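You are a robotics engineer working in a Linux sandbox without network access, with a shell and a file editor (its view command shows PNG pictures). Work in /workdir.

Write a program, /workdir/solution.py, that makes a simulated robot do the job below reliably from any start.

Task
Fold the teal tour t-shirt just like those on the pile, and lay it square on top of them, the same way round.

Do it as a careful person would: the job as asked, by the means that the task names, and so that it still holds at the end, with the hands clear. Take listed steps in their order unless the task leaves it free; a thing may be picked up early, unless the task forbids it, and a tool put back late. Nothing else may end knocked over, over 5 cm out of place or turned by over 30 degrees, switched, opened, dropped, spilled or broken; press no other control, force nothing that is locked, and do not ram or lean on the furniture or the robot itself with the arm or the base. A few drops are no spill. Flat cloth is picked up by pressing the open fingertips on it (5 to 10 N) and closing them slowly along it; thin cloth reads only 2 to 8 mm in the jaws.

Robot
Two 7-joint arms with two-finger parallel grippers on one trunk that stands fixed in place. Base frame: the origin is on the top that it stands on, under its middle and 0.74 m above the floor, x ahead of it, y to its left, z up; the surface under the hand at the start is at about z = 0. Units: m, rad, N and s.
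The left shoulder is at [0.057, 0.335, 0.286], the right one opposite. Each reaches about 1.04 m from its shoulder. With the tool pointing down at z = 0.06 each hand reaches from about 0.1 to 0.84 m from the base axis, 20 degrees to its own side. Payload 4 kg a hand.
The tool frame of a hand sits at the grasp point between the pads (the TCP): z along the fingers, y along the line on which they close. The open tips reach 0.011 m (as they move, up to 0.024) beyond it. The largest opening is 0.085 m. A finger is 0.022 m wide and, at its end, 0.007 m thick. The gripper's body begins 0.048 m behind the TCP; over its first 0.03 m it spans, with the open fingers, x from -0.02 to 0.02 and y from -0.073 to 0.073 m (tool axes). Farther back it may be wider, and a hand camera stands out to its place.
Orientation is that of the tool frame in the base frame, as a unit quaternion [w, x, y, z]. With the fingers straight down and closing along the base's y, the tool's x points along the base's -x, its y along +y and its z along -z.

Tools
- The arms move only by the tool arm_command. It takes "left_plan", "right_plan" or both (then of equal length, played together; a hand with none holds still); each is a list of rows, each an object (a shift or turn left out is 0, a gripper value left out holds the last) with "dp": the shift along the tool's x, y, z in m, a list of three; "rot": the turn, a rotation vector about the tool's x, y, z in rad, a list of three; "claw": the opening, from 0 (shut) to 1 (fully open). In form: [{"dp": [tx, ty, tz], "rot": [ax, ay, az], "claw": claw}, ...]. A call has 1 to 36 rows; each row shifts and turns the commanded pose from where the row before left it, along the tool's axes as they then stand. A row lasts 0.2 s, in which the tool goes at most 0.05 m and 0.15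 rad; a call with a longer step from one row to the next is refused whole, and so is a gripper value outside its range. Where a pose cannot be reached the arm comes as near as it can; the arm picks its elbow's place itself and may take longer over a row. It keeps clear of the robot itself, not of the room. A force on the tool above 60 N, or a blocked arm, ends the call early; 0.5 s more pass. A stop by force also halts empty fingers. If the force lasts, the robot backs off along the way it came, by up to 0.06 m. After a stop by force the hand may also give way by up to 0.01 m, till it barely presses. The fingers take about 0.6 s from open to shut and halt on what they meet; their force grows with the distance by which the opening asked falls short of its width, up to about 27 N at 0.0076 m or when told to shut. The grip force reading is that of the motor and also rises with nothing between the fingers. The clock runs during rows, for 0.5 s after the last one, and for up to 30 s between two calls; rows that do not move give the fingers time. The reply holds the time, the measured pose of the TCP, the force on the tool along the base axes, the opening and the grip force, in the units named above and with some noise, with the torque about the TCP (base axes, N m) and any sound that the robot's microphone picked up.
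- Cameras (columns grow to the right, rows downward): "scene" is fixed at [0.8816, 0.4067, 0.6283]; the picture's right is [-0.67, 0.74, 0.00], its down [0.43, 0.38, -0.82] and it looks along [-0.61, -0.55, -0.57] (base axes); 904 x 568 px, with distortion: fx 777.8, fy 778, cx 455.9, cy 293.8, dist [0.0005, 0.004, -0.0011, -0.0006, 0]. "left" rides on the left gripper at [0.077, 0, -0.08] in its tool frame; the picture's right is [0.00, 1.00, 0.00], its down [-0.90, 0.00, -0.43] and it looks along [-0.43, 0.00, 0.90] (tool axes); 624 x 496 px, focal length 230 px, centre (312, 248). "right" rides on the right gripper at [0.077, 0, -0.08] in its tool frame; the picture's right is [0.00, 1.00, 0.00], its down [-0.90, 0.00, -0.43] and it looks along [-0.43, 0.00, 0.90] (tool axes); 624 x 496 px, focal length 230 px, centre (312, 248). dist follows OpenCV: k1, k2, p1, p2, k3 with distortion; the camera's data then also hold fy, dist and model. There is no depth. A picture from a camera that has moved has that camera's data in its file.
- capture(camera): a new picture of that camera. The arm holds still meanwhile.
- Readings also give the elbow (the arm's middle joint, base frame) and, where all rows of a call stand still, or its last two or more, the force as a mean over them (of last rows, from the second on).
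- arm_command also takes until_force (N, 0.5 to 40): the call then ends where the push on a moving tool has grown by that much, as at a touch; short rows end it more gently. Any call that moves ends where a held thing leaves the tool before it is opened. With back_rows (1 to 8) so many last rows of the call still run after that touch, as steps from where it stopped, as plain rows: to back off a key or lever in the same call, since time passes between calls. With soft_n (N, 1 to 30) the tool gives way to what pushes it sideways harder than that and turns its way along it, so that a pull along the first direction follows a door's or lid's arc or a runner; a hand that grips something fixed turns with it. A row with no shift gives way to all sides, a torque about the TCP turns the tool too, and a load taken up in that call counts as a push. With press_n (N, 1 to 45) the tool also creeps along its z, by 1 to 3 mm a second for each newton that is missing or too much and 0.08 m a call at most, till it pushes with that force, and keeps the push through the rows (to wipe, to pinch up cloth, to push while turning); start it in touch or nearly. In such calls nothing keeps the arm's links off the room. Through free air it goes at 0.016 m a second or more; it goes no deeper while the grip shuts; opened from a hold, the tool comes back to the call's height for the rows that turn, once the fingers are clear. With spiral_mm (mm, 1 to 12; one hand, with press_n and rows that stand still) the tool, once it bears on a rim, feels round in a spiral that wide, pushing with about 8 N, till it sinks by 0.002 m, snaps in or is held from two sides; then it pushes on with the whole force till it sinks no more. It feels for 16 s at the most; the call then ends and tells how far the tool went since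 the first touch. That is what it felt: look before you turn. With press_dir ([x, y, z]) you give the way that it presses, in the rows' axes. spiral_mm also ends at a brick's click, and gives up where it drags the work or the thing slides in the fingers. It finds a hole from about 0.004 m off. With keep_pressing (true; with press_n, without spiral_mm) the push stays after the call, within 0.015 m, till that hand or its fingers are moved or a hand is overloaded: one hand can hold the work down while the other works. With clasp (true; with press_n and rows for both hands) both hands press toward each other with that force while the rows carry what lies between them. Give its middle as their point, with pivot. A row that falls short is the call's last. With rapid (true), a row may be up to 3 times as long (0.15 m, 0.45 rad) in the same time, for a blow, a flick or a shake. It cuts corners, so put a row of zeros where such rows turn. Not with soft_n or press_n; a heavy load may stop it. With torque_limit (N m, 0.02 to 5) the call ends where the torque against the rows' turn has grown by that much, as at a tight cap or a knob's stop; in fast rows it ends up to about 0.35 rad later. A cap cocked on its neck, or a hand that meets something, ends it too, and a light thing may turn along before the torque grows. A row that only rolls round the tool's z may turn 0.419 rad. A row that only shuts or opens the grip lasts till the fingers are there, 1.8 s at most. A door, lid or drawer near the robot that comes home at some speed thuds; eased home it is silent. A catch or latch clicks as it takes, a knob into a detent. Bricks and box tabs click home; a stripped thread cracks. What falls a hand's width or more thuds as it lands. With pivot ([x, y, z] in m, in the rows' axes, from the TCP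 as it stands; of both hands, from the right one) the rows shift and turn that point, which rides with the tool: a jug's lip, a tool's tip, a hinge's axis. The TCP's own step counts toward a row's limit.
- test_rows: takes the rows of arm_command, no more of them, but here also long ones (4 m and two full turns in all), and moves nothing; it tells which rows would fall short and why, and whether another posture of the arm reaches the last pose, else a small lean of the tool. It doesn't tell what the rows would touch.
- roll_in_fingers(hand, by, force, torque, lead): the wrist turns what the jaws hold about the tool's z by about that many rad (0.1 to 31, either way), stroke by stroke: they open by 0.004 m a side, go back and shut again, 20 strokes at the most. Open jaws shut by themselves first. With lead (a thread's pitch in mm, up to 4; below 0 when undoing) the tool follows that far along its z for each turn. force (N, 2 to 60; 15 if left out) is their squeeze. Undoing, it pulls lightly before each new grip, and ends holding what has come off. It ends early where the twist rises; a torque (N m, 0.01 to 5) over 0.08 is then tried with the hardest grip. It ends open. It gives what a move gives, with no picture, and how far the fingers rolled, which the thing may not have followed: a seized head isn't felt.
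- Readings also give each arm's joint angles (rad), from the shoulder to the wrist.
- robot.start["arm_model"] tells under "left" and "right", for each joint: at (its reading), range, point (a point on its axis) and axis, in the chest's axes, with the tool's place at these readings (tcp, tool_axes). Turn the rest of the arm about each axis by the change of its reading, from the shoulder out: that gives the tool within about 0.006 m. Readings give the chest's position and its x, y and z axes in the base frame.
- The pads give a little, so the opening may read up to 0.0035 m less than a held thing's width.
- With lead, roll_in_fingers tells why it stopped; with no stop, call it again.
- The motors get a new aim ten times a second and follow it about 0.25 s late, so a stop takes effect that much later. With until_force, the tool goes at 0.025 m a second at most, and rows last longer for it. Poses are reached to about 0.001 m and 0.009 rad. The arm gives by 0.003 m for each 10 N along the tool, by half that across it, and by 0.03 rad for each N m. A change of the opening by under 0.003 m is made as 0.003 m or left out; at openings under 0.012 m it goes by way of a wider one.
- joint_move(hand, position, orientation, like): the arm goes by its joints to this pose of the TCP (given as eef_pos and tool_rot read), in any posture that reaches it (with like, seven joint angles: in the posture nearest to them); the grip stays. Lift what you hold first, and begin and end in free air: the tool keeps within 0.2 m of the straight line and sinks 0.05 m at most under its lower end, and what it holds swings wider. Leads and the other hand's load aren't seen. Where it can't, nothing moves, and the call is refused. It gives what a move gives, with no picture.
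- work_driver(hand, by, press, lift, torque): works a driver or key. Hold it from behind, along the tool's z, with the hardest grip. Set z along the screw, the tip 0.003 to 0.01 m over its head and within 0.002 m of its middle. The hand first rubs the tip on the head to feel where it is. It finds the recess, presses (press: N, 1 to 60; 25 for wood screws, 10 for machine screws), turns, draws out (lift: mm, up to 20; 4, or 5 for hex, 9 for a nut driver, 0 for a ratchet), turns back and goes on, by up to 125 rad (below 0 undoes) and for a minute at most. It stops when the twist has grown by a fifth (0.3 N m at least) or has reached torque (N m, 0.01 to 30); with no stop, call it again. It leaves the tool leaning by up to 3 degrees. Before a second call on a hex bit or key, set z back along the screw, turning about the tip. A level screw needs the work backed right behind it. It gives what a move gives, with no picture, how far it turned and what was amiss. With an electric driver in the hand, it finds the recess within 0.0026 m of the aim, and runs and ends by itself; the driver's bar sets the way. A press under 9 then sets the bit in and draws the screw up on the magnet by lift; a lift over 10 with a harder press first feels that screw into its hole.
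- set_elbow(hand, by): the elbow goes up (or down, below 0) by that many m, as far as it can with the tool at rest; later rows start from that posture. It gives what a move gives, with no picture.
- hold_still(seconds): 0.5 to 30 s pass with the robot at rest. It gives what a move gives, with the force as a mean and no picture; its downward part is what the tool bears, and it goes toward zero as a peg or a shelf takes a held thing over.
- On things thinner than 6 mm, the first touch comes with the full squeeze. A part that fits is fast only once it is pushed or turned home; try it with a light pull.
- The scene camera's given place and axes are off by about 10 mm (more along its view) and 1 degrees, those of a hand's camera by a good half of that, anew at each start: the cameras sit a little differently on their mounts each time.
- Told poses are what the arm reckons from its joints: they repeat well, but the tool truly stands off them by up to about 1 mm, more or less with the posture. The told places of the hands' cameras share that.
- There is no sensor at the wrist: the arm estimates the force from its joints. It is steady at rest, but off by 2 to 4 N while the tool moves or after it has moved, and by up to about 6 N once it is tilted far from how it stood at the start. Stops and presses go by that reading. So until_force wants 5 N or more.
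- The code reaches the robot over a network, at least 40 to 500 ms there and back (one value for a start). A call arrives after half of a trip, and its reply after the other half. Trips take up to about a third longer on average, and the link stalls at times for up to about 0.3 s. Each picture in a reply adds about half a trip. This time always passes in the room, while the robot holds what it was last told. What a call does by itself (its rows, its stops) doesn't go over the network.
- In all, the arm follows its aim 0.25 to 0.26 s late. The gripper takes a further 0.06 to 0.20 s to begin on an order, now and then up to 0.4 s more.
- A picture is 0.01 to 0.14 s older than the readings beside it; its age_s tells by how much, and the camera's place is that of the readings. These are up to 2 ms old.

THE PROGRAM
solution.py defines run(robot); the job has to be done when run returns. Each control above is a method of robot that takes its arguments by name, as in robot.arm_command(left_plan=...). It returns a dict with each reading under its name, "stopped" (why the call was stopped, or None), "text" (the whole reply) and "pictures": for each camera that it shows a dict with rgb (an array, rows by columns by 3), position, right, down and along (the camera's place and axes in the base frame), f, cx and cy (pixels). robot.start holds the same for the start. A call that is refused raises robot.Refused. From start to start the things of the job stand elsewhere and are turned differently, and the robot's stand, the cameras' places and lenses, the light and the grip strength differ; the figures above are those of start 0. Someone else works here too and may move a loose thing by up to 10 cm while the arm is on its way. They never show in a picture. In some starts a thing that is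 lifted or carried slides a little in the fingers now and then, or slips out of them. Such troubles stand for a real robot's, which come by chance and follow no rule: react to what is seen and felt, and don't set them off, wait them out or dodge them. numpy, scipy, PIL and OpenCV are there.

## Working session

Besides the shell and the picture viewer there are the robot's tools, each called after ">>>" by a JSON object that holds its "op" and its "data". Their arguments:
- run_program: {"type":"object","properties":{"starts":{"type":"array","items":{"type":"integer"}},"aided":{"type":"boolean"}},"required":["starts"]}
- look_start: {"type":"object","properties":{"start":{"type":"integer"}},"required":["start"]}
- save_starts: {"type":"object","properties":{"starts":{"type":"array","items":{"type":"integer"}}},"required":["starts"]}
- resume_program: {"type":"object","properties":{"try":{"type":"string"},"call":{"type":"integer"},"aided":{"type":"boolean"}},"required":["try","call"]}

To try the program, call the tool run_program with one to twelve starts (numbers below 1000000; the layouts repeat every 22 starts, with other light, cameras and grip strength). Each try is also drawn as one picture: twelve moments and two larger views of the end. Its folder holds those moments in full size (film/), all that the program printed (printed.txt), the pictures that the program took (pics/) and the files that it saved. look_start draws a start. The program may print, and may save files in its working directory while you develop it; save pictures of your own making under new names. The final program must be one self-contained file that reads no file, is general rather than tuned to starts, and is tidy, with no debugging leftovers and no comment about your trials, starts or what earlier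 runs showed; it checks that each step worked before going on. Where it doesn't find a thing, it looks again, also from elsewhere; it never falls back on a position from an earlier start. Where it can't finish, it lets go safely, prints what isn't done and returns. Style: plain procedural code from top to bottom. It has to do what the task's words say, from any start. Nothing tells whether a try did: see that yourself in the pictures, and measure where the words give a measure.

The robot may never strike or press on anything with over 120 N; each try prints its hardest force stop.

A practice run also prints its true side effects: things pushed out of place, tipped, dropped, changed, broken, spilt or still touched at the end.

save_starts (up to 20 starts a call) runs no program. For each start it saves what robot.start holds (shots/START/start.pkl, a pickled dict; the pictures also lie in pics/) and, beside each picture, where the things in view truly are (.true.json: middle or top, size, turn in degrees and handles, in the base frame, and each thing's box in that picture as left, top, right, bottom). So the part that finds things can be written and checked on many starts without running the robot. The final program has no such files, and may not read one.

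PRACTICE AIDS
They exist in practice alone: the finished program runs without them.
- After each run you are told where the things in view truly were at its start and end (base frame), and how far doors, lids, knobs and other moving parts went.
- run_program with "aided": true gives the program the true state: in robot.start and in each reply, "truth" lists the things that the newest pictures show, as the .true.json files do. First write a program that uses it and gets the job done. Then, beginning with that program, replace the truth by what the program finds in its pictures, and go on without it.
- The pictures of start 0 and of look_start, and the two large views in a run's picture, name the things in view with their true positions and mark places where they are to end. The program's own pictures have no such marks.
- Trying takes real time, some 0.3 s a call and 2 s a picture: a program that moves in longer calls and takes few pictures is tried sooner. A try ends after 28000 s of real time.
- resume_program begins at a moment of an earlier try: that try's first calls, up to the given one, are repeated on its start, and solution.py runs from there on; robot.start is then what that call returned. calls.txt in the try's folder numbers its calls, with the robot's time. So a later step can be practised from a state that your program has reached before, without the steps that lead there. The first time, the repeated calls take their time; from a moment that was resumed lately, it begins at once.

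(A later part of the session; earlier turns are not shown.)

```bash
cd /workdir && cat src/d_plan.py src/e_steps.py
```

```text
# ---------------------------------------------------------------- where there is room

def on_table(p):
    normals, offsets = S["table"]
    return (offsets - p @ normals.T).min(-1)


def off_pile(p):
    u, v = within(S["pile"], p)
    q = np.stack([abs(u) - S["width"] / 2, abs(v - S["length"] / 2) - S["length"] / 2], -1)
    return norm(np.maximum(q, 0)) + np.minimum(q.max(-1), 0)


def off_robot(p):
    posts = np.min([norm(p - c) for c in (MAST, *BASE.values())], 0) - 0.05
    return np.minimum(posts, p[..., 0] + 0.02)


def room(p):
    return np.minimum(np.minimum(on_table(p), off_pile(p)), off_robot(p))


def reach(hand, p, near=0.17, far=0.71):
    """Margin by which a hand can work at p."""
    base, r = BASE[hand], norm(p - BASE[hand])
    wrist = base + unit(p - base) * np.maximum(r, 0.27)[..., None]
    return np.min([r - near, far - r, p[..., 0] - 0.02, norm(p - MAST) - 0.14, off_segment(base, wrist, MAST) - 0.12,
                   off_segment(base, p, BASE[OTHER[hand]]) - 0.17], 0)


def apart(left, right):
    """Margin by which the two arms stay clear of each other."""
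    a, b = BASE["left"], BASE["right"]
    crossed = ((dot(perp(left - a), right - a) * dot(perp(left - a), b - a) < 0)
               & (dot(perp(right - b), left - b) * dot(perp(right - b), a - b) < 0))
    return np.minimum(off_segment(a, left, right), off_segment(b, right, left)) - 0.15 - crossed


def both(left, right, near=0.17, far=0.71):
    return np.min([reach("left", left, near, far), reach("right", right, near, far), apart(left, right)], 0)


def best_site(margins_of):
    """The frame whose margins (a list of arrays, in metres) are best, and about the least of them."""
    def score(x):
        margins = np.array(margins_of((x[:, :2], heading(x[:, 2]))))
        return -0.012 * np.log(np.exp(np.minimum(-margins / 0.012, 200)).sum(0))

    def lattice(*axes):
        return np.stack(np.meshgrid(*axes), -1).reshape(-1, 3)

    x = lattice(np.arange(0.0, 0.85, 0.035), np.arange(-0.65, 0.65, 0.035), np.radians(np.arange(0, 360, 10)))
    x = x[on_table(x[:, :2]) > -0.1]
    steps = np.linspace(-1, 1, 7)
    x = (x[score(x).argsort()[-5:], None] + lattice(0.025 * steps, 0.025 * steps, 0.12 * steps)).reshape(-1, 3)
    s = score(x)
    return (x[s.argmax(), :2], heading(x[s.argmax(), 2])), s.max()


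def hang_site(hand):
    """Where the low end of a shirt hung from this hand is laid, and the way the hand then goes."""
    def margins(f):
        ends = [place(f, u, v) for u, v in ((0, 0), (0.08, 0.08), (-0.08, 0.08), (0, 0.16))]
        pairs = [{hand: place(f, 0, 0.44), OTHER[hand]: p} for p in ends]
        return ([room(p) - 0.05 for p in ends] + [reach(OTHER[hand], p) for p in ends]
                + [apart(p["left"], p["right"]) - 0.05 for p in pairs]
                + [reach(hand, f[0], 0.33, 0.82), reach(hand, place(f, 0, 0.2), 0.26, 0.9),
                   reach(hand, place(f, 0, 0.44), 0.22, 0.9), on_table(place(f, 0, 0.3)) - 0.06,
                   on_table(place(f, 0, 0.44)) - 0.02, off_robot(place(f, 0, 0.33)) - 0.1])
    return best_site(margins)


def spread_site(sleeve_hand):
    """Where a shirt held by a sleeve and the opposite hem corner is laid: the frame has its
    origin between the hands and points to the side where the cloth lies."""
    found = []
    for side in (1, -1):
        def margins(f):
            def at(x, y):       # x from the sleeve hand towards the other one
                return place(f, side * SIDE[sleeve_hand] * (0.365 - x), y)

            def pair(y):
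                return place(f, side * 0.365, y), place(f, -side * 0.365, y)

            def hold(a, b):
                return np.maximum(both(a, b), both(b, a))

            edge = ((0.03, 0.2), (0.08, 0.33), (0.2, 0.42), (0.35, 0.44), (0.02, 0.03))
            return ([room(at(*p)) - 0.02 for p in edge]
                    + [hold(at(0.05, 0.19), at(0.34, 0.42)), hold(at(0.03, 0.03), at(0.22, 0.31)),
                       both(*pair(0), far=0.95), both(*pair(0.15), far=0.95), both(*pair(0.42), 0.17, 0.95) + 0.03,
                       on_table(at(0.3, 0)), on_table(at(0.55, 0)) + 0.03, on_table(at(0.73, 0)) + 0.1,
                       on_table(at(0.54, 0.42)) + 0.06, off_robot(at(0.54, 0.42)) + 0.06,
                       off_robot(at(0.45, 0.3)), off_robot(at(0.55, 0.12)), off_pile(at(0.3, 0.2)) + 0.03,
                       0.12 + 0.15 * np.minimum(off_pile(at(0.6, 0.2)), 0.1)])
        found.append((*best_site(margins), side))
    return max(found, key=lambda site: site[1])


def halve_site(side):
    """Where the shirt is folded in half, if the left hand holds the shoulder at u = side * HOLD_U."""
    half, length = S["width"] / 2, S["length"]

    def margins(f):
        def pair(v):
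            return place(f, side * HOLD_U, v), place(f, -side * HOLD_U, v)

        foot, neck = place(f, half, length - 0.02), place(f, half, 0.12)
        flaps = [place(f, u, v) for u in (0.23, -0.23) for v in (0.08, 0.22, length)]
        return ([both(foot, neck), room(foot) - 0.04, room(neck) - 0.04,
                 both(*pair(HOLD_V + 0.06), 0.22, 0.9), both(*pair(HOLD_V), far=0.9), both(*pair(length + 0.04), 0.18, 0.95)]
                + [room(place(f, u, v)) for u in (half, 0, -half) for v in (0.02, 0.18, length)]
                + [np.min([on_table(p) + 0.08, off_pile(p) + 0.06, off_robot(p) + 0.01], 0) for p in flaps])
    return best_site(margins)


# ---------------------------------------------------------------- looking about

def view_from(hand, p, z):
    """Look down on p with this hand's camera."""
    out = p - BASE[hand]
    travel({hand: goal(hand, np.r_[BASE[hand] + np.clip(norm(out) - 0.1, 0.27, 0.8) * unit(out), z], 0, lean=0.3)})
    return capture(hand)


def over_pile():
    hand = max(HANDS, key=lambda h: SIDE[h] * place(S["pile"], 0, SUN_V)[1] - 0.2 * SIDE[h])
    travel({OTHER[hand]: parked(OTHER[hand])})
    return view_from(hand, place(S["pile"], 0, SUN_V), 0.45)


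def measure_pile(views=()):
    """Look at the pile from straight above; with further views, find its height too."""
    for _ in range(3):
        above, before = over_pile(), S["pile"]
        found = find_pile(above, before)
        if found and views:
            S["pile"] = found[0]
            S["top"] = pile_height(above, views)
            found = find_pile(above, before)
        if found:
            S["pile"], S["width"], S["length"] = found
            if norm(found[0][0] - before[0]) < 0.04:
                break
    if not found:
        raise Mishap("the pile can't be made out")
    if "planned" not in S or norm(S["planned"] - S["pile"][0]) > 0.015:
        S.update(planned=S["pile"][0], hang={h: hang_site(h) for h in HANDS},
                 spread={h: spread_site(h) for h in HANDS}, halve={side: halve_site(side) for side in (1, -1)})


def survey():
    """Calibrate the cameras; find the table and the pile."""
    views = []
    for x, y, z, yaw, lean in ((0.45, 0.22, 0.38, 1.5, 0.1), (0.5, 0.17, 0.3, -0.9, 0.2), (0.38, 0.45, 0.5, -0.5, 0.45),
                               (0.42, 0.2, 0.52, 0, 0.2), (0.3, 0.24, 0.6, 0, 0.45)):
        places = {h: np.array([x, SIDE[h] * y - 0.05, z]) for h in HANDS}
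        travel({h: goal(h, p, -SIDE[h] * yaw - azimuth(h, p), lean=lean) for h, p in places.items()})
        views += [capture(h) for h in HANDS]
    S["mounts"] = calibrate(views)
    S["table"] = find_table(views[-4:])
    S["inside"] = on_table(GRID)
    found = next(filter(None, (find_pile(view) for view in views[::-1])), None)
    if not found:
        raise Mishap("the pile is not in sight")
    S["pile"], S["width"], S["length"] = found
    measure_pile(views)
    shirt = find_shirt(views[-2:], 0.01)
    S["shirt"] = shirt["points"].mean(0) if shirt else place(S["hang"]["right"][0], 0, 0.2)


def look(z=0.006):
    """Look at the shirt with both cameras, from over the place where it was last seen or laid."""
    middle = np.clip(S["shirt"], [0.38, -0.35], [0.6, 0.2])
    places = {h: np.r_[middle + [-0.08, SIDE[h] * 0.2], 0.5] for h in HANDS}
    travel({h: goal(h, p, -azimuth(h, p), lean=0.25) for h, p in places.items()})
    views = [capture(h) for h in HANDS]
    wood = materials(from_above(views[1], S["top"]), S["inside"] > 0.03)[1]
    if (wood & (off_pile(GRID) < -0.015)).sum() * RES ** 2 > 0.002:
        measure_pile()
    shirt = find_shirt(views, z)
    if shirt:
        S["shirt"] = shirt["points"].mean(0)
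    return shirt


# ---------------------------------------------------------------- spreading the shirt

def ease_at(hand, p):
    """0 where this hand can pinch well, less where it is hard."""
    return (3 * np.minimum(reach(hand, p, 0.16, 0.9), 0) + 0.2 * np.minimum(reach(hand, p), 0)
            + 3 * np.minimum(off_pile(p) - 0.03, 0) + 3 * np.minimum(on_table(p) - 0.01, 0))


def take(hand, shirt, corner):
    """Pinch the shirt just inside a corner of its outline."""
    inward = unit(shirt["points"][norm(shirt["points"] - corner) < 0.06].mean(0) - corner)
    pinch({hand: grip_pose(hand, np.r_[corner + 0.02 * inward, 0], perp(inward))}, 0.045)


def pick_up():
    """Pinch the shirt, however it lies, where it sticks out most. Gives the hand that holds it."""
    shirt = look(0.01)
    if not shirt:
        S["shirt"] = place(S["pile"], 0, SUN_V)
        shirt = look(0.01)
    if shirt:
        outline = shirt["outline"]
        tried = sum(0.1 * (norm(outline - p) < 0.04) for p in S["tried"])
        scores = {h: norm(outline - S["shirt"]) + ease_at(h, outline) - tried - 0.015 * SIDE[h] for h in HANDS}
        hand = max(HANDS, key=lambda h: scores[h].max())
        corner = outline[scores[hand].argmax()]
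        if off_pile(corner) > 0.03:
            S["tried"].append(corner)
            travel({OTHER[hand]: parked(OTHER[hand])})
            take(hand, shirt, corner)
            return hand
    spot = place(S["pile"], 0.04 * (-1) ** len(S["tried"]), 0.07 + 0.08 * (len(S["tried"]) % 3))
    hand = min(HANDS, key=lambda h: norm(spot - BASE[h]))
    S["tried"].append(spot)
    travel({OTHER[hand]: parked(OTHER[hand])})
    pinch({hand: grip_pose(hand, np.r_[spot, S["top"] + 0.006], S["pile"][1])}, 0.045)
    return hand


def hang(hand, low):
    """Let the shirt hang from this hand, lay its lowest end on the table and take that with the
    other hand. Gives the width of that end: a sleeve is wider than a corner of the hem."""
    other, site = OTHER[hand], S["hang"][hand][0]
    if norm(tip(other) - parked(other)[0]) > 0.05:
        rise = [0, 0, max(0.005, 0.2 - tip(other)[2])]
        move([{other: shifted(other, [0, 0, 0.002], JAW)}, {}, {other: shifted(other, rise)}, {other: parked(other)}])
    start, twist = np.r_[tip(hand)[:2], max(0.4, tip(hand)[2])], twist_of(hand)
    way = np.r_[place(site, 0, -0.06), 0.82] - start
    move([{hand: goal(hand, start + way * [s, s, min(1, 1.8 * s)], twist * (1 - s))} for s in np.r_[0, eased(13)]], 0.1)
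    move([{hand: goal(hand, np.r_[place(site, 0, v), z], 0)} for v, z in ((0, 0.76), (0.1, 0.66), (0.42, low))], 0.055)
    S["shirt"] = place(site, 0, 0.2)
    shirt = holding(hand) and find_shirt([view_from(other, place(site, 0, 0.04), 0.36)], 0.005)
    if not shirt:
        raise Mishap("the shirt does not hang from the hand")
    far = [norm(p - tip(hand)[:2]) * (within(site, p)[1] < 0.36) for p in (shirt["outline"], shirt["points"])]
    take(other, shirt, shirt["outline"][(far[0] + 0.3 * ease_at(other, shirt["outline"])).argmax()])
    return (far[1] > far[1].max() - 0.08).sum() * RES ** 2 / 0.08


def lay_between(sleeve_hand):
    """Stretch the shirt between the two held corners and lay it down. Gives the line of the hands."""
    site, _, side = S["spread"][sleeve_hand]
    end = np.r_[site[0], 0, np.pi / 2 + wrap(angle(side * site[1])), min(max(line()[4], 0.56), 0.66)]
    move([{h: goal(h, np.r_[tip(h)[:2], 0.42], twist_of(h)) for h in HANDS}], 0.07)
    glide(end + np.r_[0.25 * site[1], 0.55, 0, 0])
    move([{h: shifted(h, np.r_[SIDE[h] * (0.735 - end[4]) / 2 * heading(end[3]), 0]) for h in HANDS}], 0.02, until_force=6)
    end[4] = line()[4] - 0.008 * bool(S["reply"]["stopped"])
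    lay(end, site[1], [(0.46, 0.44), (0.4, 0.39), (0.01, 0.024), (0, 0.012)])
    S["shirt"] = place(site, 0, 0.2)
    return end


def shoulders(collar):
    """For each side, where to pinch the shoulder and the way in from its edge."""
    frame, run, found = (collar[:2], heading(collar[2])), (HOLD_U - COLLAR_U) / np.cos(SHOULDER_SLOPE), {}
    for side, slope in ((1, collar[3]), (-1, collar[4])):
        inward = frame[1] * np.cos(slope) - side * perp(frame[1]) * np.sin(slope)
        edge = place(frame, side * (COLLAR_U * collar[5] + run * np.cos(slope)), run * np.sin(slope))
        found[side] = edge + 0.016 * inward, inward
    return found


def free_corner(shirt, end, sleeve_hand):
    """The sharp corner of a laid shirt that is most likely the tip of the sleeve that was not held."""
    outline, disc = shirt["outline"], np.hypot(*np.mgrid[-26:27, -26:27]) <= 26
    covered = field(cv2.filter2D((shirt["mask"] | shirt["hidden"]).astype(np.float32), -1, disc / disc.sum()))(outline)
    out, along = within((end[:2], -SIDE[sleeve_hand] * heading(end[3])), outline)
    score = abs(out) - 0.5 * along - 6 * np.maximum(covered - 0.29, 0) - (abs(out) < 0.12) + 3 * np.minimum(room(outline) - 0.02, 0)
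    return outline[(covered + (norm(outline - outline[score.argmax()]) > 0.03)).argmin()]


def spread():
    """Lay the shirt so that both shoulders lie open. Gives each hand's shoulder, and the side
    (of the shirt seen from the front) that the left hand gets."""
    hand = next((h for h in HANDS[::-1] if holding(h)), None)
    if not hand:
        open_hands()
        hand = pick_up()
    hand, width = OTHER[hand], hang(hand, 0.34)
    for attempt in range(3):
        sleeve_hand = hand if hang(hand, 0.44) < width else OTHER[hand]
        end = lay_between(sleeve_hand)
        shirt = look()
        if not shirt:
            break
        misfit, collar = find_collar(shirt)
        corner, wanted = free_corner(shirt, end, sleeve_hand), OTHER[sleeve_hand]
        if misfit < 0.0028 + 0.0004 * attempt and min(collar[3:5]) > 0.25:
            spots, sun = shoulders(collar), collar[:2] + SUN_V * heading(collar[2])
            face = 1 if max(ink[norm(GRID - sun) < 0.08].sum() for ink in shirt["inks"]) > 25 else -1
            margins = {s: S["halve"][s * face][1] + 9 * min(both(spots[s][0], spots[-s][0], 0.14, 0.8) + 0.015, 0) for s in (1, -1)}
            side, best = max(margins, key=margins.get), max(margin for _, margin in S["halve"].values())
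            if margins[side] >= min(best, 0.02) - 0.012 * attempt and min(room(spot) for spot, _ in spots.values()) > 0.02:
                return {h: spots[side * SIDE[h]] for h in HANDS}, side * face
            if S["halve"][side * face][1] < best:
                wanted = sleeve_hand        # the other hand then gets each corner, which turns the shirt over
        hand, width = max(HANDS, key=lambda h: ease_at(h, corner) + 0.04 * (h == wanted)), 0.095
        travel({OTHER[hand]: parked(OTHER[hand])})
        take(hand, shirt, corner)
    raise Mishap("the collar does not come to lie open")


# ---------------------------------------------------------------- folding

def lift_line(spots, end, toward, z, opening, least):
    """Pinch at each hand's (place, closing direction) and peel the cloth off the table."""
    later = wrap(end[3] - angle(spots["left"][0] - spots["right"][0]))
    ends = {h: end[:2] + SIDE[h] * end[4] / 2 * heading(end[3]) for h in HANDS}
    pinch({h: grip_pose(h, np.r_[spot, 0], closing, later - azimuth(h, ends[h]) + azimuth(h, spot), spots[OTHER[h]][0])
           for h, (spot, closing) in spots.items()}, opening, least)
    glide(np.r_[line()[:2] + toward, z, line()[3], end[4]])


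def fold_track(hanging, top, lead, last):
    """Track for cloth that hangs so far down: the part beyond top is laid outward, and the rest back over it."""
    first = 2 * top + 0.012 - hanging
    return [(first - lead - 0.01, hanging + lead + 0.01), (top + 0.015, hanging - top - 0.015 + first),
            (0.01, last + 0.012), (0, last)]


def halve(spots, side):
    """Lay the shirt down by its shoulders with the hem folded under. Gives its frame and length."""
    site = S["halve"][side][0]
    end = np.r_[place(site, 0, HOLD_V), 0, np.pi / 2 + wrap(angle(side * site[1])), 2 * HOLD_U - 0.01]
    lift_line(spots, end, 0.2 * unit(spots["left"][1] + spots["right"][1]), 0.68, 0.04, 0.0018)
    lay(end, site[1], fold_track(SHIRT_LENGTH - HOLD_V - 0.012, S["length"] - HOLD_V + LOOP + S["longer"], 0, 0.012))
    S["shirt"] = place(site, 0, SUN_V)
    measure_pile()
    shirt = look(0.012)
    frame = shirt and print_frame(shirt)
    if not frame:
        raise Mishap("the print does not lie on top")
    u, v = within(frame, shirt["points"])
    lengths = [v[abs(u - at) < 0.01].max(initial=0) for at in np.linspace(-0.5, 0.5, 7) * S["width"]]
    slant, length = np.polyfit(np.linspace(-0.5, 0.5, 7), lengths, 1)
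    if abs(length - S["length"]) < 0.06:
        S["longer"] += 0.6 * (S["length"] - length)
    if abs(length - S["length"]) > HALVE_TOLERANCE or abs(slant) > 0.035 or v.min() < -HALVE_TOLERANCE:
        raise Mishap("the fold across is not straight or not in its place")
    return frame, length + slant / 2


def stack(frame, length):
    """Lift the halved shirt along one side's fold line and lay it on the pile with both sides folded under."""
    half, pile = S["width"] / 2, S["pile"]
    held = {"left": length - 0.018, "right": max(0.06, 2 * length - SHIRT_LENGTH + 0.085)}
    middle = (held["left"] + held["right"] + S["length"] - length) / 2
    end = np.r_[place(pile, half - 0.013, middle), S["top"], np.pi / 2 + wrap(angle(pile[1]) - np.pi / 2),
                held["left"] - held["right"]]
    lift_line({h: (place(frame, half, held[h]), perp(frame[1])) for h in HANDS}, end, -0.25 * perp(frame[1]), 0.58, 0.04, 0.004)
    lay(end, -perp(pile[1]), fold_track(half + 0.216, S["width"] + 0.01, 0.1, 0.02))
    S["shirt"] = place(pile, 0, SUN_V)


def check():
    """See that the shirt lies square on the pile."""
    image = from_above(over_pile(), S["top"] + 0.015)
    mask = materials(image, S["inside"] > 0.03)[0] & (S["inside"] > -0.1) & (off_pile(GRID) < 0.15)
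    frames = [f for f in find_prints(ink_in(image, mask)) if norm(place(f, 0, SUN_V) - S["shirt"]) < 0.022]
    if not frames or abs(wrap(angle(frames[0][1]) - angle(S["pile"][1]))) > 0.12:
        raise Mishap("the shirt does not lie square on the pile")
    if off_pile(contour(ndi.binary_opening(mask, iterations=2))).max() > 0.025 or look():
        raise Mishap("cloth sticks out beside the pile")


def withdraw():
    """Put down what is still held, and take the hands away."""
    for hand in HANDS:
        if holding(hand):
            move([{OTHER[hand]: shifted(OTHER[hand], [0, 0, 0.05], JAW)}, {}, {OTHER[hand]: parked(OTHER[hand])}])
            site = S["hang"][hand][0]
            move([{hand: goal(hand, np.r_[p, z], twist_of(hand))} for p, z in
                  ((tip(hand)[:2], 0.6), (place(site, 0, 0.15), 0.6), (place(site, 0, 0.25), 0.1))], 0.06)
    open_hands()
    travel({h: parked(h) for h in HANDS})


def run(robot):
    S.clear()
    S.update(robot=robot, reply=robot.start, top=0.05, longer=0.0, tried=[])
    problem = None
    for _ in range(ATTEMPTS):
        try:
            if "shirt" not in S:
                survey()
            stack(*halve(*spread()))
            check()
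            problem = None
        except (Mishap, robot.Refused) as mishap:
            problem = mishap
        if not problem or S["reply"]["time"] - robot.start["time"] > TIME_LIMIT:
            break
    try:
        withdraw()
    except (Mishap, robot.Refused) as mishap:
        print("The hands could not be taken clear:", mishap)
    print(f"The shirt is not folded neatly on the pile: {problem}" if problem else "The shirt lies folded on the pile.")
```

```bash
cd /workdir && cat dev/build.sh dev/tail.py dev/x15.py dev/mock6.py dev/plan_t.py; ls dev runs
```

```text
#!/bin/sh
# usage: build.sh [extra tail files]  -> solution.py
cd /workdir; cat src/a_base.py src/b_move.py src/c_see.py src/d_plan.py src/e_steps.py "$@" > ${OUT:-solution.py}


# ======== development logging ========
import time, pickle, traceback
D = {'k': 0, 't0': time.time(), 'T': None, 'P': None}
def log(*a):
    with open('log.txt', 'a') as f: print(*a, file=f)
def r3(v): return np.round(np.array(v, float), 3).tolist()
def truth(r):
    for x in r.get('truth') or []:
        if 'teal' in x['name']: D['T'] = x
        elif 'folded' in x['name'] and x['centre'][2] > 0.04:
            if D['P'] is None or D['P']['centre'] != x['centre']: log('   PILE', x['centre'], x['yaw'])
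            D['P'] = x
class Spy:
    def __init__(s, robot): s.robot, s.start, s.Refused = robot, robot.start, robot.Refused; truth(robot.start); s.n = 0
    def note(s, r, tag):
        import sys
        f, names = sys._getframe(2), []
        while f and len(names) < 3:
            if f.f_code.co_name not in ('move', 'wrapped', 'sweep'): names.append(f.f_code.co_name)
            f = f.f_back
        truth(r); S['reply'] = r; s.n += 1
        log(s.n, '<'.join(names[:2]), tag, 'w%.0f' % (time.time() - D['t0']), 't', r.get('time'), (r.get('stopped') or '')[:110], *['| %s %s F%s g%.4f' % (h[0], r3(tip(h)), np.round(r[h + '_contact_force']).astype(int).tolist(), gap(h)) for h in HANDS])
        log('     Q', *[np.round(r[h + '_joint angles'], 2).tolist() for h in HANDS])
        if 'short' in r['text'] or 'clear of' in r['text']: log('   TEXT', r['text'][:300].replace('\n', ' '))
        return r
    def arm_command(s, **k):
        if time.time() - D['t0'] > WALL: raise TimeoutError('wall')
        want = {}
        for h in HANDS:
            p, R = np.array(S['reply'][h + '_eef_pos']), pose(h)[1]
            for row in k.get(h + '_plan', []): p, R = p + R @ row['dp'], R @ turn(row['rot'])
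            want[h] = p
        r = s.note(s.robot.arm_command(**k), '/%d' % len(k.get('left_plan') or k['right_plan']))
        e = [norm(want[h] - r[h + '_eef_pos']) for h in HANDS]
        if max(e) > 0.009 and not r['stopped']: log('   ERR', r3(e))
        return r
    def joint_move(s, **k):
        try: return s.note(s.robot.joint_move(**k), k['hand'][0])
        except s.Refused as e: log('   REFUSED', k['hand'], r3(k['position']), str(e)[:200]); raise
    def capture(s, **k):
        r = s.robot.capture(**k); truth(r); s.n += 1; return r
def save(name, image, marks=(), outline=None, data=None):
    v = np.uint8(np.clip(image, 0, 255)); px = lambda P: tuple(map(int, (np.array(P[:2]) - CORNER)[::-1] / RES + 0.5))
    if outline is not None:
        for P in outline: cv2.circle(v, px(P), 0, (255, 255, 255), -1)
    if D['T']:
        for P in D['T']['own_corners'] + [D['T']['neck']]: cv2.circle(v, px(P), 2, (255, 0, 0), -1)
    for P in marks: cv2.circle(v, px(P), 3, (255, 255, 255), 1)
    D['k'] += 1; D['last'] = ('top%02d_%s.png' % (D['k'], name), v); cv2.imwrite(D['last'][0], v[60:500, 30:620][::-1, ::-1, ::-1])
    pickle.dump(dict(data=data, T=D['T'], P=D['P'], S={k: v for k, v in S.items() if k not in ('robot', 'reply', 'inside')}), open('look%02d_%s.pkl' % (D['k'], name), 'wb'))
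    log('  SAVE', D['k'], name, D['T'] and {k: D['T'][k] for k in ('own_corners', 'neck', 'top_z', 'corners')})
def mark(points, colour=(255, 255, 0)):
    if 'last' in D:
        for P in points: cv2.circle(D['last'][1], tuple(map(int, (np.array(P[:2]) - CORNER)[::-1] / RES + 0.5)), 3, colour, 1)
        cv2.imwrite(D['last'][0], D['last'][1][60:500, 30:620][::-1, ::-1, ::-1])
def hook(name, after=None, before=None):
    old = globals()[name]
    def wrapped(*a, **k):
        if before: before(*a, **k)
        try: r = old(*a, **k)
        except Mishap as e:
            if not hasattr(e, 'told'): e.told = 1; log('  MISHAP', name, e)
            raise
        if after: after(r, *a, **k)
        return r
    globals()[name] = wrapped
def stage(name): return lambda *a, **k: (D.update(stage=name), log('==', name))
for n in ('pick_up', 'hang', 'lay_between', 'halve', 'stack', 'check', 'survey'): hook(n, before=stage(n))
hook('spread')
hook('hang', lambda r, *a: log('  END WIDTH %.3f' % r))
hook('find_shirt', lambda r, views, z: save(D['stage'], from_above(views[-1], z), outline=r and r['outline'][::2], data=views))
hook('find_collar', lambda r, s: log('  COLLAR %.4f' % r[0], r[1] is not None and r3(r[1])))
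hook('pinch', before=lambda poses, *a: mark([p[0] for p in poses.values()]))
hook('lay_between', lambda r, h: log('  LINE', h, r3(r), 'side', S['spread'][h][2]))
hook('spread', lambda r: log('  SPREAD side', r[1]))
def told_pile(r, *a):
    log('  PILEFIT', r3(place(S['pile'], 0, S['length'] / 2)), '%.1f' % (np.degrees(angle(S['pile'][1])) + 90), r3([S['width'], S['length'], S['top']]), 'margins', [round(float(v[1]), 3) for k in ('hang', 'spread', 'halve') for v in S[k].values()])
hook('measure_pile', told_pile)
def told_print(f, shirt):
    if not f: return
    u, v = within(f, shirt['points']); mark([place(f, a, b) for a in (-.137, .137) for b in (0.03, .352)] + [place(f, a, 0) for a in (-.077, .077)], (255, 255, 255))
    log('  PRINT', r3(f[0]), '%.1f' % np.degrees(angle(f[1])), 'u', r3([u.min(), u.max()]), 'vmin %.3f' % v.min(), 'L', r3([v[abs(u - a) < 0.01].max(initial=0) for a in (.137, 0, -.137)]), 'top', r3([v[abs(u - a) < 0.005].min(initial=1) for a in (.137, .077, 0, -.077, -.137)]), 'truth', D['T'] and [r3(within(f, np.array(p[:2]))) for p in D['T']['own_corners'] + [D['T']['neck']]])
hook('print_frame', told_print)
def after_stack(r, *a):
    view = over_pile(); image = from_above(view, S['top'] + 0.015); extra = [view, view_from('left', S['shirt'], 0.3) if SIDEVIEW else None]
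    save('stacked', image, outline=folded_outline(S['pile'], S['width'], S['length']), data=extra)
    mask = materials(image, S['inside'] > 0.03)[0] & (S['inside'] > -0.1) & (off_pile(GRID) < 0.15)
    for f in find_prints(ink_in(image, mask)): log('  RESULT sun', r3(within(S['pile'], place(f, 0, SUN_V))), 'turn %.1f' % np.degrees(wrap(angle(f[1]) - angle(S['pile'][1]))))
    log('  RESULT out %.3f' % off_pile(contour(ndi.binary_opening(mask, iterations=2))).max(), D['T'] and {k: [r3(within(S['pile'], np.array(p[:2]))) for p in (D['T'][k] if k != 'neck' else [D['T'][k]])] for k in ('corners', 'own_corners', 'neck')}, D['T'] and D['T']['top_z'])
    D['stacks'] = D.get('stacks', 0) + 1
    if D['stacks'] >= STACKS: globals()['TIME_LIMIT'] = 0
hook('stack', after_stack)
real_run = run
def run(robot):
    D['t0'] = time.time()
    try: variant(robot); real_run(Spy(robot))
    except Exception: log(traceback.format_exc()); print(traceback.format_exc()[-400:])
WALL, STACKS, SIDEVIEW = 3300, 1, False
def variant(robot): pass
TIME_LIMIT, HALVE_TOLERANCE, WALL = 330, 0.045, 3200
import sys,os,pickle; sys.path[:0]=['/workdir/dev']
import kin
exec(''.join(open('/workdir/src/%s.py'%n).read() for n in('a_base','b_move','c_see','d_plan','e_steps')))
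W=pickle.load(open('/workdir/dev/world.pkl','rb')); st={}
HALF=[(0,0.021),(0.04,0.017),(0.062,0.009),(0.077,0),(0.206,0.066),(0.361,0.189),(0.268,0.305),(0.23,0.286),(0.233,0.665)]; FULL=HALF+[(-u,v) for u,v in HALF[::-1]]
def poly(P):
    m=np.zeros(GRID.shape[:2],np.uint8); cv2.fillPoly(m,[np.int32(((np.array(P)-CORNER)/RES)[:,::-1].round())],1); return m>0
def find_shirt(views,z):
    k=st['state']; ink=np.zeros(GRID.shape[:2])
    if k=='gone': return None
    if k=='heap': c=np.array(w['heap']['centre'][:2]); m=(norm(GRID-c)<0.1)|poly([w['heap']['neck'][:2],c+[0,0.06],w['heap']['own_corners'][0][:2],c-[0,0.06]])
    if k=='hang': f=S['hang'][st['hand']][0]; v=st['v']; m=poly([place(f,0.04,v),place(f,0.08,v+0.25),place(f,-0.08,v+0.25)]+([place(f,-0.08,v)] if st['n']%2==0 else []))
    if k=='diag':
        m=poly([place(st['F'],*p) for p in FULL])&((GRID-st['end'])@st['out']>-0.02)
        if st['face']>0: ink[norm(GRID-place(st['F'],0,SUN_V))<0.03]=1
    if k=='half': m=poly([place(st['F'],*p) for p in FULL])&(within(st['F'],GRID)[1]<0.351)
    hid=off_pile(GRID)<0.015; m&=~hid&(S['inside']>-0.01)
    return dict(mask=m,points=GRID[m],outline=contour(m),hidden=hid,inks=[ink])
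def capture(h): return h,None
calibrate=lambda v:None; find_table=lambda v:(w['N'],w['d']); pile_height=lambda a,v:0.055; from_above=lambda *a:None; materials=lambda *a:(None,GRID[...,0]>9); print_frame=lambda s:st['F']
def find_pile(v,near=None):
    d=heading(np.radians(w['pile']['yaw']-90)); return (np.array(w['pile']['centre'][:2])-0.175*d,d),0.274,0.351
def check(): over_pile()
oh,ol,ov=hang,lay_between,lay
def hang(h,low): st.update(state='hang',hand=h,n=st['n']+1,v=0.1 if st['n']==0 else 0.0); return oh(h,low)
def lay_between(h):
    if SLEEVE: h=SLEEVE
    e=ol(h); n=S['spread'][h][0][1]; x=-SIDE[h]*heading(e[3]); o=e[:2]-0.365*x
    a,b=o+0.058*x+0.19*n,o+0.36*x+0.44*n; l=unit(b-a); d=perp(l)*np.sign(perp(l)@-n); st.update(state='diag',F=((a+b)/2-0.066*d,d),end=e[:2],out=n,face=-S['spread'][h][2]*CHIR); return e
def lay(end,out,track):
    ov(end,out,track); st.update(state='half',F=(end[:2]-HOLD_V*out,out))
    want={h:end[:2]+SIDE[h]*end[4]/2*heading(end[3]) for h in HANDS}
    short=max(norm(goal(h,np.r_[want[h]+s*out,end[2]+z],0)[0][:2]-want[h]-s*out) for h in HANDS for s,z in track)
    if short>0.01: print('   clipped by %.3f'%short,sys._getframe(1).f_code.co_name)
def halve(spots,side,old=halve): print('   halve side',side,'t %.0f'%m.t); return old(spots,side)
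class M(kin.Mock):
    def arm_command(s,**k):
        s.flag=False; r=super().arm_command(**k)
        if s.flag:
            f=sys._getframe(2); names=[]
            while f and f.f_code.co_name!='run': names.append(f.f_code.co_name); f=f.f_back
            print('        in','<'.join(names[:4]),[np.round(r[h+'_eef_pos'],2).tolist() for h in HANDS],[r[h+'_joint angles'] for h in HANDS] if V else '')
        return r
SLEEVE=os.environ.get('SLEEVE'); CHIR=int(os.environ.get('CHIR',1)); V=os.environ.get('V'); ATTEMPTS=1
for i in (list(map(int,sys.argv[1:])) or range(22)):
    w=W[i]; m=M(i); m.start['time']=0; st.clear(); st.update(state='heap',n=0); print('=====',i); run(m); print('   t %.0f'%m.t)
import pickle,time,sys
exec(open('src/a_base.py').read()+open('src/d_plan.py').read())
W=pickle.load(open('dev/world.pkl','rb')); r=0.005
px=lambda P:np.int32(np.stack([(0.72-np.array(P)[...,1])/r,(1.0-np.array(P)[...,0])/r],-1))
def world(w):
    a=np.radians(w['pile']['yaw']-90); d=heading(a); S.update(table=(w['N'],w['d']),pile=(np.array(w['pile']['centre'][:2])-0.175*d,d),width=0.274,length=0.351)
def base(i):
    gx,gy=np.meshgrid(1.0-np.arange(240)*r,0.72-np.arange(310)*r,indexing='ij'); P=np.stack([gx,gy],-1); im=np.zeros((240,310,3),np.uint8); im[on_table(P)>0]=(90,150,190); im[off_pile(P)<0]=(90,80,30); im[off_robot(P)<0]=255
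    cv2.putText(im,'%d'%i,(3,16),0,0.6,(0,255,255),1); return im
if __name__=='__main__':
  T=[];T2=[]
  for i,w in W.items():
    world(w); t=time.time(); im=base(i); im2=base(i); out=[]
    for h,col in(('left',(0,0,255)),('right',(255,0,0))):
        f,m=hang_site(h); cv2.arrowedLine(im,tuple(map(int,px(f[0]))),tuple(map(int,px(place(f,0,0.44)))),col,1,tipLength=0.05); out.append('hang %s %.3f'%(h[0],m))
        f,m,side=spread_site(h); Q=[place(f,side*SIDE[h]*(0.365-x),y) for x,y in((0,0),(0.03,0.2),(0.08,0.33),(0.14,0.36),(0.2,0.42),(0.35,0.44),(0.54,0.44),(0.54,0.3),(0.48,0.27),(0.73,0))]; cv2.polylines(im2,[px(Q)],True,col,1); out.append('spread %s %.3f'%(h[0],m))
    for s,col in((1,(0,160,0)),(-1,(255,0,255))):
        f,m=halve_site(s); cv2.polylines(im,[px([place(f,u,v) for u,v in((0,0.02),(0.077,0),(0.23,0.08),(0.23,0.35),(-0.23,0.35),(-0.23,0.08),(-0.077,0))])],True,col,1); out.append('half %+d %.3f %d'%(s,m,np.degrees(angle(f[1]))))
    print(i,*out,'t %.1f'%(time.time()-t),sep=' | '); T.append(im); T2.append(im2)
  for t,n in((T,'s'),(T2,'s2')):
    t+=[im*0]*3; cv2.imwrite('pics/%s.png'%n,np.vstack([np.hstack(t[i:i+5]) for i in range(0,25,5)]))
dev:
build.sh
cal.pkl
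cal.py
col.py
col_t.py
colr.py
e1.py
e2.py
e3.py
e4.py
e5.py
e6.py
e7.py
fit.py
fit2.py
kin.py
lay.py
lay_t.py
lib0.py
lib1.py
lib2.py
lib3.py
m1.py
m2.py
m3.py
m4.py
mock5.py
mock6.py
mockrun.py
ortho.py
plan_t.py
see_t.py
see_u.py
sheet.py
tab.py
tab2.py
tail.py
tops.py
v1.py
vis3.py
world.pkl
x15.py
zoom.py

runs:
002_start1
004_start3
005_start0
005_start11
005_start14
005_start15
005_start19
005_start2
005_start20
005_start21
005_start3
005_start4
005_start5
005_start6
007_start109
007_start131
007_start153
007_start175
007_start197
007_start21
007_start219
007_start241
007_start263
007_start43
007_start65
007_start87
008_start21
009_start43
010_start22
010_start23
010_start24
010_start25
010_start26
010_start27
010_start28
010_start29
010_start30
010_start31
010_start32
011_start33
011_start34
011_start35
011_start36
011_start37
011_start38
011_start39
011_start40
011_start41
011_start42
011_start43
012_start21
012_start43
012_start65
012_start87
013_start109
013_start131
013_start153
013_start175
013_start197
013_start21
013_start219
013_start241
013_start263
013_start43
013_start65
013_start87
014_start109
014_start131
014_start153
014_start175
014_start197
014_start21
014_start219
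014_start241
014_start263
014_start43
014_start65
014_start87
015_start44
015_start45
015_start46
015_start47
015_start50
015_start51
015_start53
015_start54
015_start56
015_start57
015_start60
015_start63
```

```bash
cd /workdir && python3 dev/plan_t.py; cat dev/lay_t.py dev/zoom.py dev/tops.py; python3 dev/tops.py 'runs/015_*' lay_between 0.6 6 4
```

```text
0 | hang l 0.074 | spread l 0.057 | hang r 0.080 | spread r 0.019 | half +1 0.046 62 | half -1 0.037 135 | t 1.6
1 | hang l 0.076 | spread l 0.056 | hang r 0.080 | spread r 0.019 | half +1 0.049 59 | half -1 0.041 132 | t 1.6
2 | hang l 0.014 | spread l -0.011 | hang r 0.064 | spread r -0.022 | half +1 -0.011 35 | half -1 -0.033 160 | t 1.4
3 | hang l 0.059 | spread l 0.007 | hang r 0.077 | spread r 0.036 | half +1 0.019 82 | half -1 0.017 172 | t 1.6
4 | hang l 0.079 | spread l 0.081 | hang r 0.080 | spread r 0.032 | half +1 0.058 65 | half -1 0.049 133 | t 1.7
5 | hang l 0.047 | spread l 0.005 | hang r 0.039 | spread r -0.025 | half +1 0.005 12 | half -1 -0.011 134 | t 1.3
6 | hang l 0.078 | spread l 0.046 | hang r 0.080 | spread r 0.069 | half +1 0.047 72 | half -1 0.026 157 | t 1.7
7 | hang l 0.074 | spread l 0.054 | hang r 0.079 | spread r 0.005 | half +1 0.050 54 | half -1 0.042 122 | t 1.7
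8 | hang l 0.033 | spread l -0.008 | hang r 0.068 | spread r -0.025 | half +1 -0.003 42 | half -1 -0.018 160 | t 1.4
9 | hang l 0.065 | spread l 0.015 | hang r 0.078 | spread r 0.036 | half +1 0.022 77 | half -1 0.017 172 | t 1.6
10 | hang l 0.068 | spread l 0.045 | hang r 0.079 | spread r 0.019 | half +1 0.026 66 | half -1 0.018 135 | t 1.7
11 | hang l 0.056 | spread l 0.021 | hang r 0.059 | spread r 0.019 | half +1 0.000 10 | half -1 -0.003 180 | t 1.6
12 | hang l 0.074 | spread l 0.045 | hang r 0.079 | spread r 0.064 | half +1 0.045 74 | half -1 0.026 157 | t 1.7
13 | hang l 0.056 | spread l 0.015 | hang r 0.076 | spread r -0.009 | half +1 0.024 46 | half -1 0.005 154 | t 1.5
14 | hang l -0.001 | spread l -0.033 | hang r 0.047 | spread r -0.034 | half +1 -0.026 29 | half -1 -0.047 -170 | t 1.3
15 | hang l 0.064 | spread l 0.020 | hang r 0.039 | spread r -0.025 | half +1 0.024 13 | half -1 -0.003 117 | t 1.4
16 | hang l 0.066 | spread l 0.030 | hang r 0.079 | spread r 0.005 | half +1 0.033 52 | half -1 0.019 132 | t 1.7
17 | hang l 0.069 | spread l 0.035 | hang r 0.070 | spread r -0.011 | half +1 0.038 40 | half -1 0.025 130 | t 1.5
18 | hang l 0.078 | spread l 0.057 | hang r 0.080 | spread r 0.019 | half +1 0.052 62 | half -1 0.041 136 | t 1.6
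19 | hang l 0.073 | spread l 0.046 | hang r 0.079 | spread r 0.067 | half +1 0.043 77 | half -1 0.026 157 | t 1.6
20 | hang l 0.075 | spread l 0.064 | hang r 0.070 | spread r -0.011 | half +1 0.047 42 | half -1 0.031 119 | t 1.4
21 | hang l 0.080 | spread l 0.111 | hang r 0.080 | spread r 0.066 | half +1 0.060 70 | half -1 0.057 112 | t 1.5
import sys,glob,pickle,re,os
exec(''.join(open('/workdir/src/%s.py'%n).read() for n in('a_base','b_move','c_see','d_plan','e_steps')))
N=['h0','h1','u0','u1']
for d in sorted(glob.glob(sys.argv[1]),key=lambda d:int(d.split('start')[-1])):
    lines=[l for l in open(d+'/log.txt') if l.startswith('  LINE')]
    for f,l in zip(sorted(glob.glob(d+'/look*lay_between.pkl')),lines):
        L=pickle.load(open(f,'rb')); S.clear(); S.update(L['S']); S['inside']=on_table(GRID)
        sh=find_shirt(L['data'],0.006); h=l.split()[1]; end=np.array(eval(l[l.index('['):l.index(']')+1])); T=np.array(L['T']['own_corners'])[:,:2]
        held=[ '%s %.2f'%(N[norm(T-p).argmin()],norm(T-p).min()) for p in (end[:2]+s*end[4]/2*heading(end[3]) for s in(1,-1))]
        e,c=find_collar(sh); fr=(c[:2],heading(c[2])); ink=max(i[norm(GRID-place(fr,0,0.2))<0.1].sum() for i in sh['inks'])
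        k=free_corner(sh,end,h)
        print(d[-2:],f[-18:-16],'guess',h,'held',held,'collar %.4f err %.3f ink %.0f'%(e,norm(place(fr,0,0.015)-L['T']['neck'][:2]),ink),np.round(c[3:],2),'corner %s %.3f'%(N[norm(T-k).argmin()],norm(T-k).min()),'sleeves',[np.round(within(fr,p),2).tolist() for p in T[2:]])
# usage: zoom.py glob name-regex  : aligned high-res views of halved / stacked shirts -> pics/z0.png
import sys,glob,pickle,re,os
exec(''.join(open('/workdir/src/%s.py'%n).read() for n in('a_base','b_move','c_see','d_plan','e_steps')))
cols=int(sys.argv[3]) if len(sys.argv)>3 else 4; res=float(sys.argv[4]) if len(sys.argv)>4 else 0.0015
tiles=[]
for d in sorted(glob.glob(sys.argv[1]),key=lambda d:int(d.split('start')[-1])):
    for f in sorted(glob.glob(d+'/look*.pkl')):
        if not re.search(sys.argv[2],os.path.basename(f)): continue
        L=pickle.load(open(f,'rb')); S.clear(); S.update(L['S']); S['inside']=on_table(GRID); views=[v for v in L['data'] if v]
        on=('stack' in f or 'tidy' in f or 'check' in f) and 'look' in f
        if on: F,z,w=S['pile'],S['top']+0.015,0.22; views=views[:1]
        else:
            sh=find_shirt(views,0.012); F=sh and print_frame(sh); z,w=0.012,0.38
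            if not F: continue
            views=[min(views,key=lambda v:norm(np.array(v[1]['position'][:2])-place(F,0,0.2)))]
        v,u=np.meshgrid(np.arange(-0.07,0.45,res),np.arange(-w,w,res),indexing='ij')
        im=from_above(views[0],z,place(F,u[...,None],v[...,None])); im=np.uint8(np.clip(im*1.35,0,255))[...,::-1].copy()
        px=lambda a,b:(int((a+w)/res),int((b+0.07)/res))
        for P in folded_outline(F,S['width'],S['length']): cv2.circle(im,px(*within(F,P)),1,(255,255,255),-1)
        if L['T']:
            for i,P in enumerate(L['T']['own_corners']+[L['T']['neck']]): cv2.circle(im,px(*within(F,np.array(P[:2]))),3,[(0,0,255),(0,0,255),(255,0,255),(255,0,255),(0,255,255)][i],-1)
        cv2.putText(im,d.split('start')[-1]+' '+os.path.basename(f)[4:-4]+(' z%.3f'%L['T']['top_z'] if L['T'] else ''),(3,14),0,0.5,(0,0,0),2); tiles.append(im)
W=max(t.shape[1] for t in tiles); tiles=[np.pad(t,((0,0),(0,W-t.shape[1]),(0,0))) for t in tiles]; tiles+=[tiles[0]*0]*(-len(tiles)%cols)
cv2.imwrite('/workdir/pics/z0.png',np.vstack([np.hstack(tiles[i:i+cols]) for i in range(0,len(tiles),cols)])); print(len(tiles))
import sys,glob,cv2,numpy as np,os,re
# usage: tops.py 'runs/014_*' regex scale cols rows [crop y0,y1,x0,x1]
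ds=sorted(glob.glob(sys.argv[1]),key=lambda d:int(d.split('start')[-1])); rx=sys.argv[2]; k=float(sys.argv[3]); cols=int(sys.argv[4]); rows=int(sys.argv[5]); c=list(map(int,sys.argv[6].split(','))) if len(sys.argv)>6 else [0,9999,0,9999]
t=[]
for d in ds:
    for f in sorted(glob.glob(d+'/top*.png')):
        if not re.search(rx,os.path.basename(f)): continue
        im=cv2.resize(cv2.imread(f)[c[0]:c[1],c[2]:c[3]],None,fx=k,fy=k,interpolation=cv2.INTER_AREA if k<1 else cv2.INTER_CUBIC); cv2.putText(im,d.split('start')[-1]+' '+os.path.basename(f)[3:-4],(3,14),0,0.5,(0,255,255),1); t.append(im)
for g in range(0,len(t),cols*rows):
    q=t[g:g+cols*rows]; q+=[q[0]*0]*(-len(q)%cols)
    cv2.imwrite('pics/t%d.png'%(g//(cols*rows)),np.vstack([np.hstack(q[i:i+cols]) for i in range(0,len(q),cols)]))
print(len(t))
39
```

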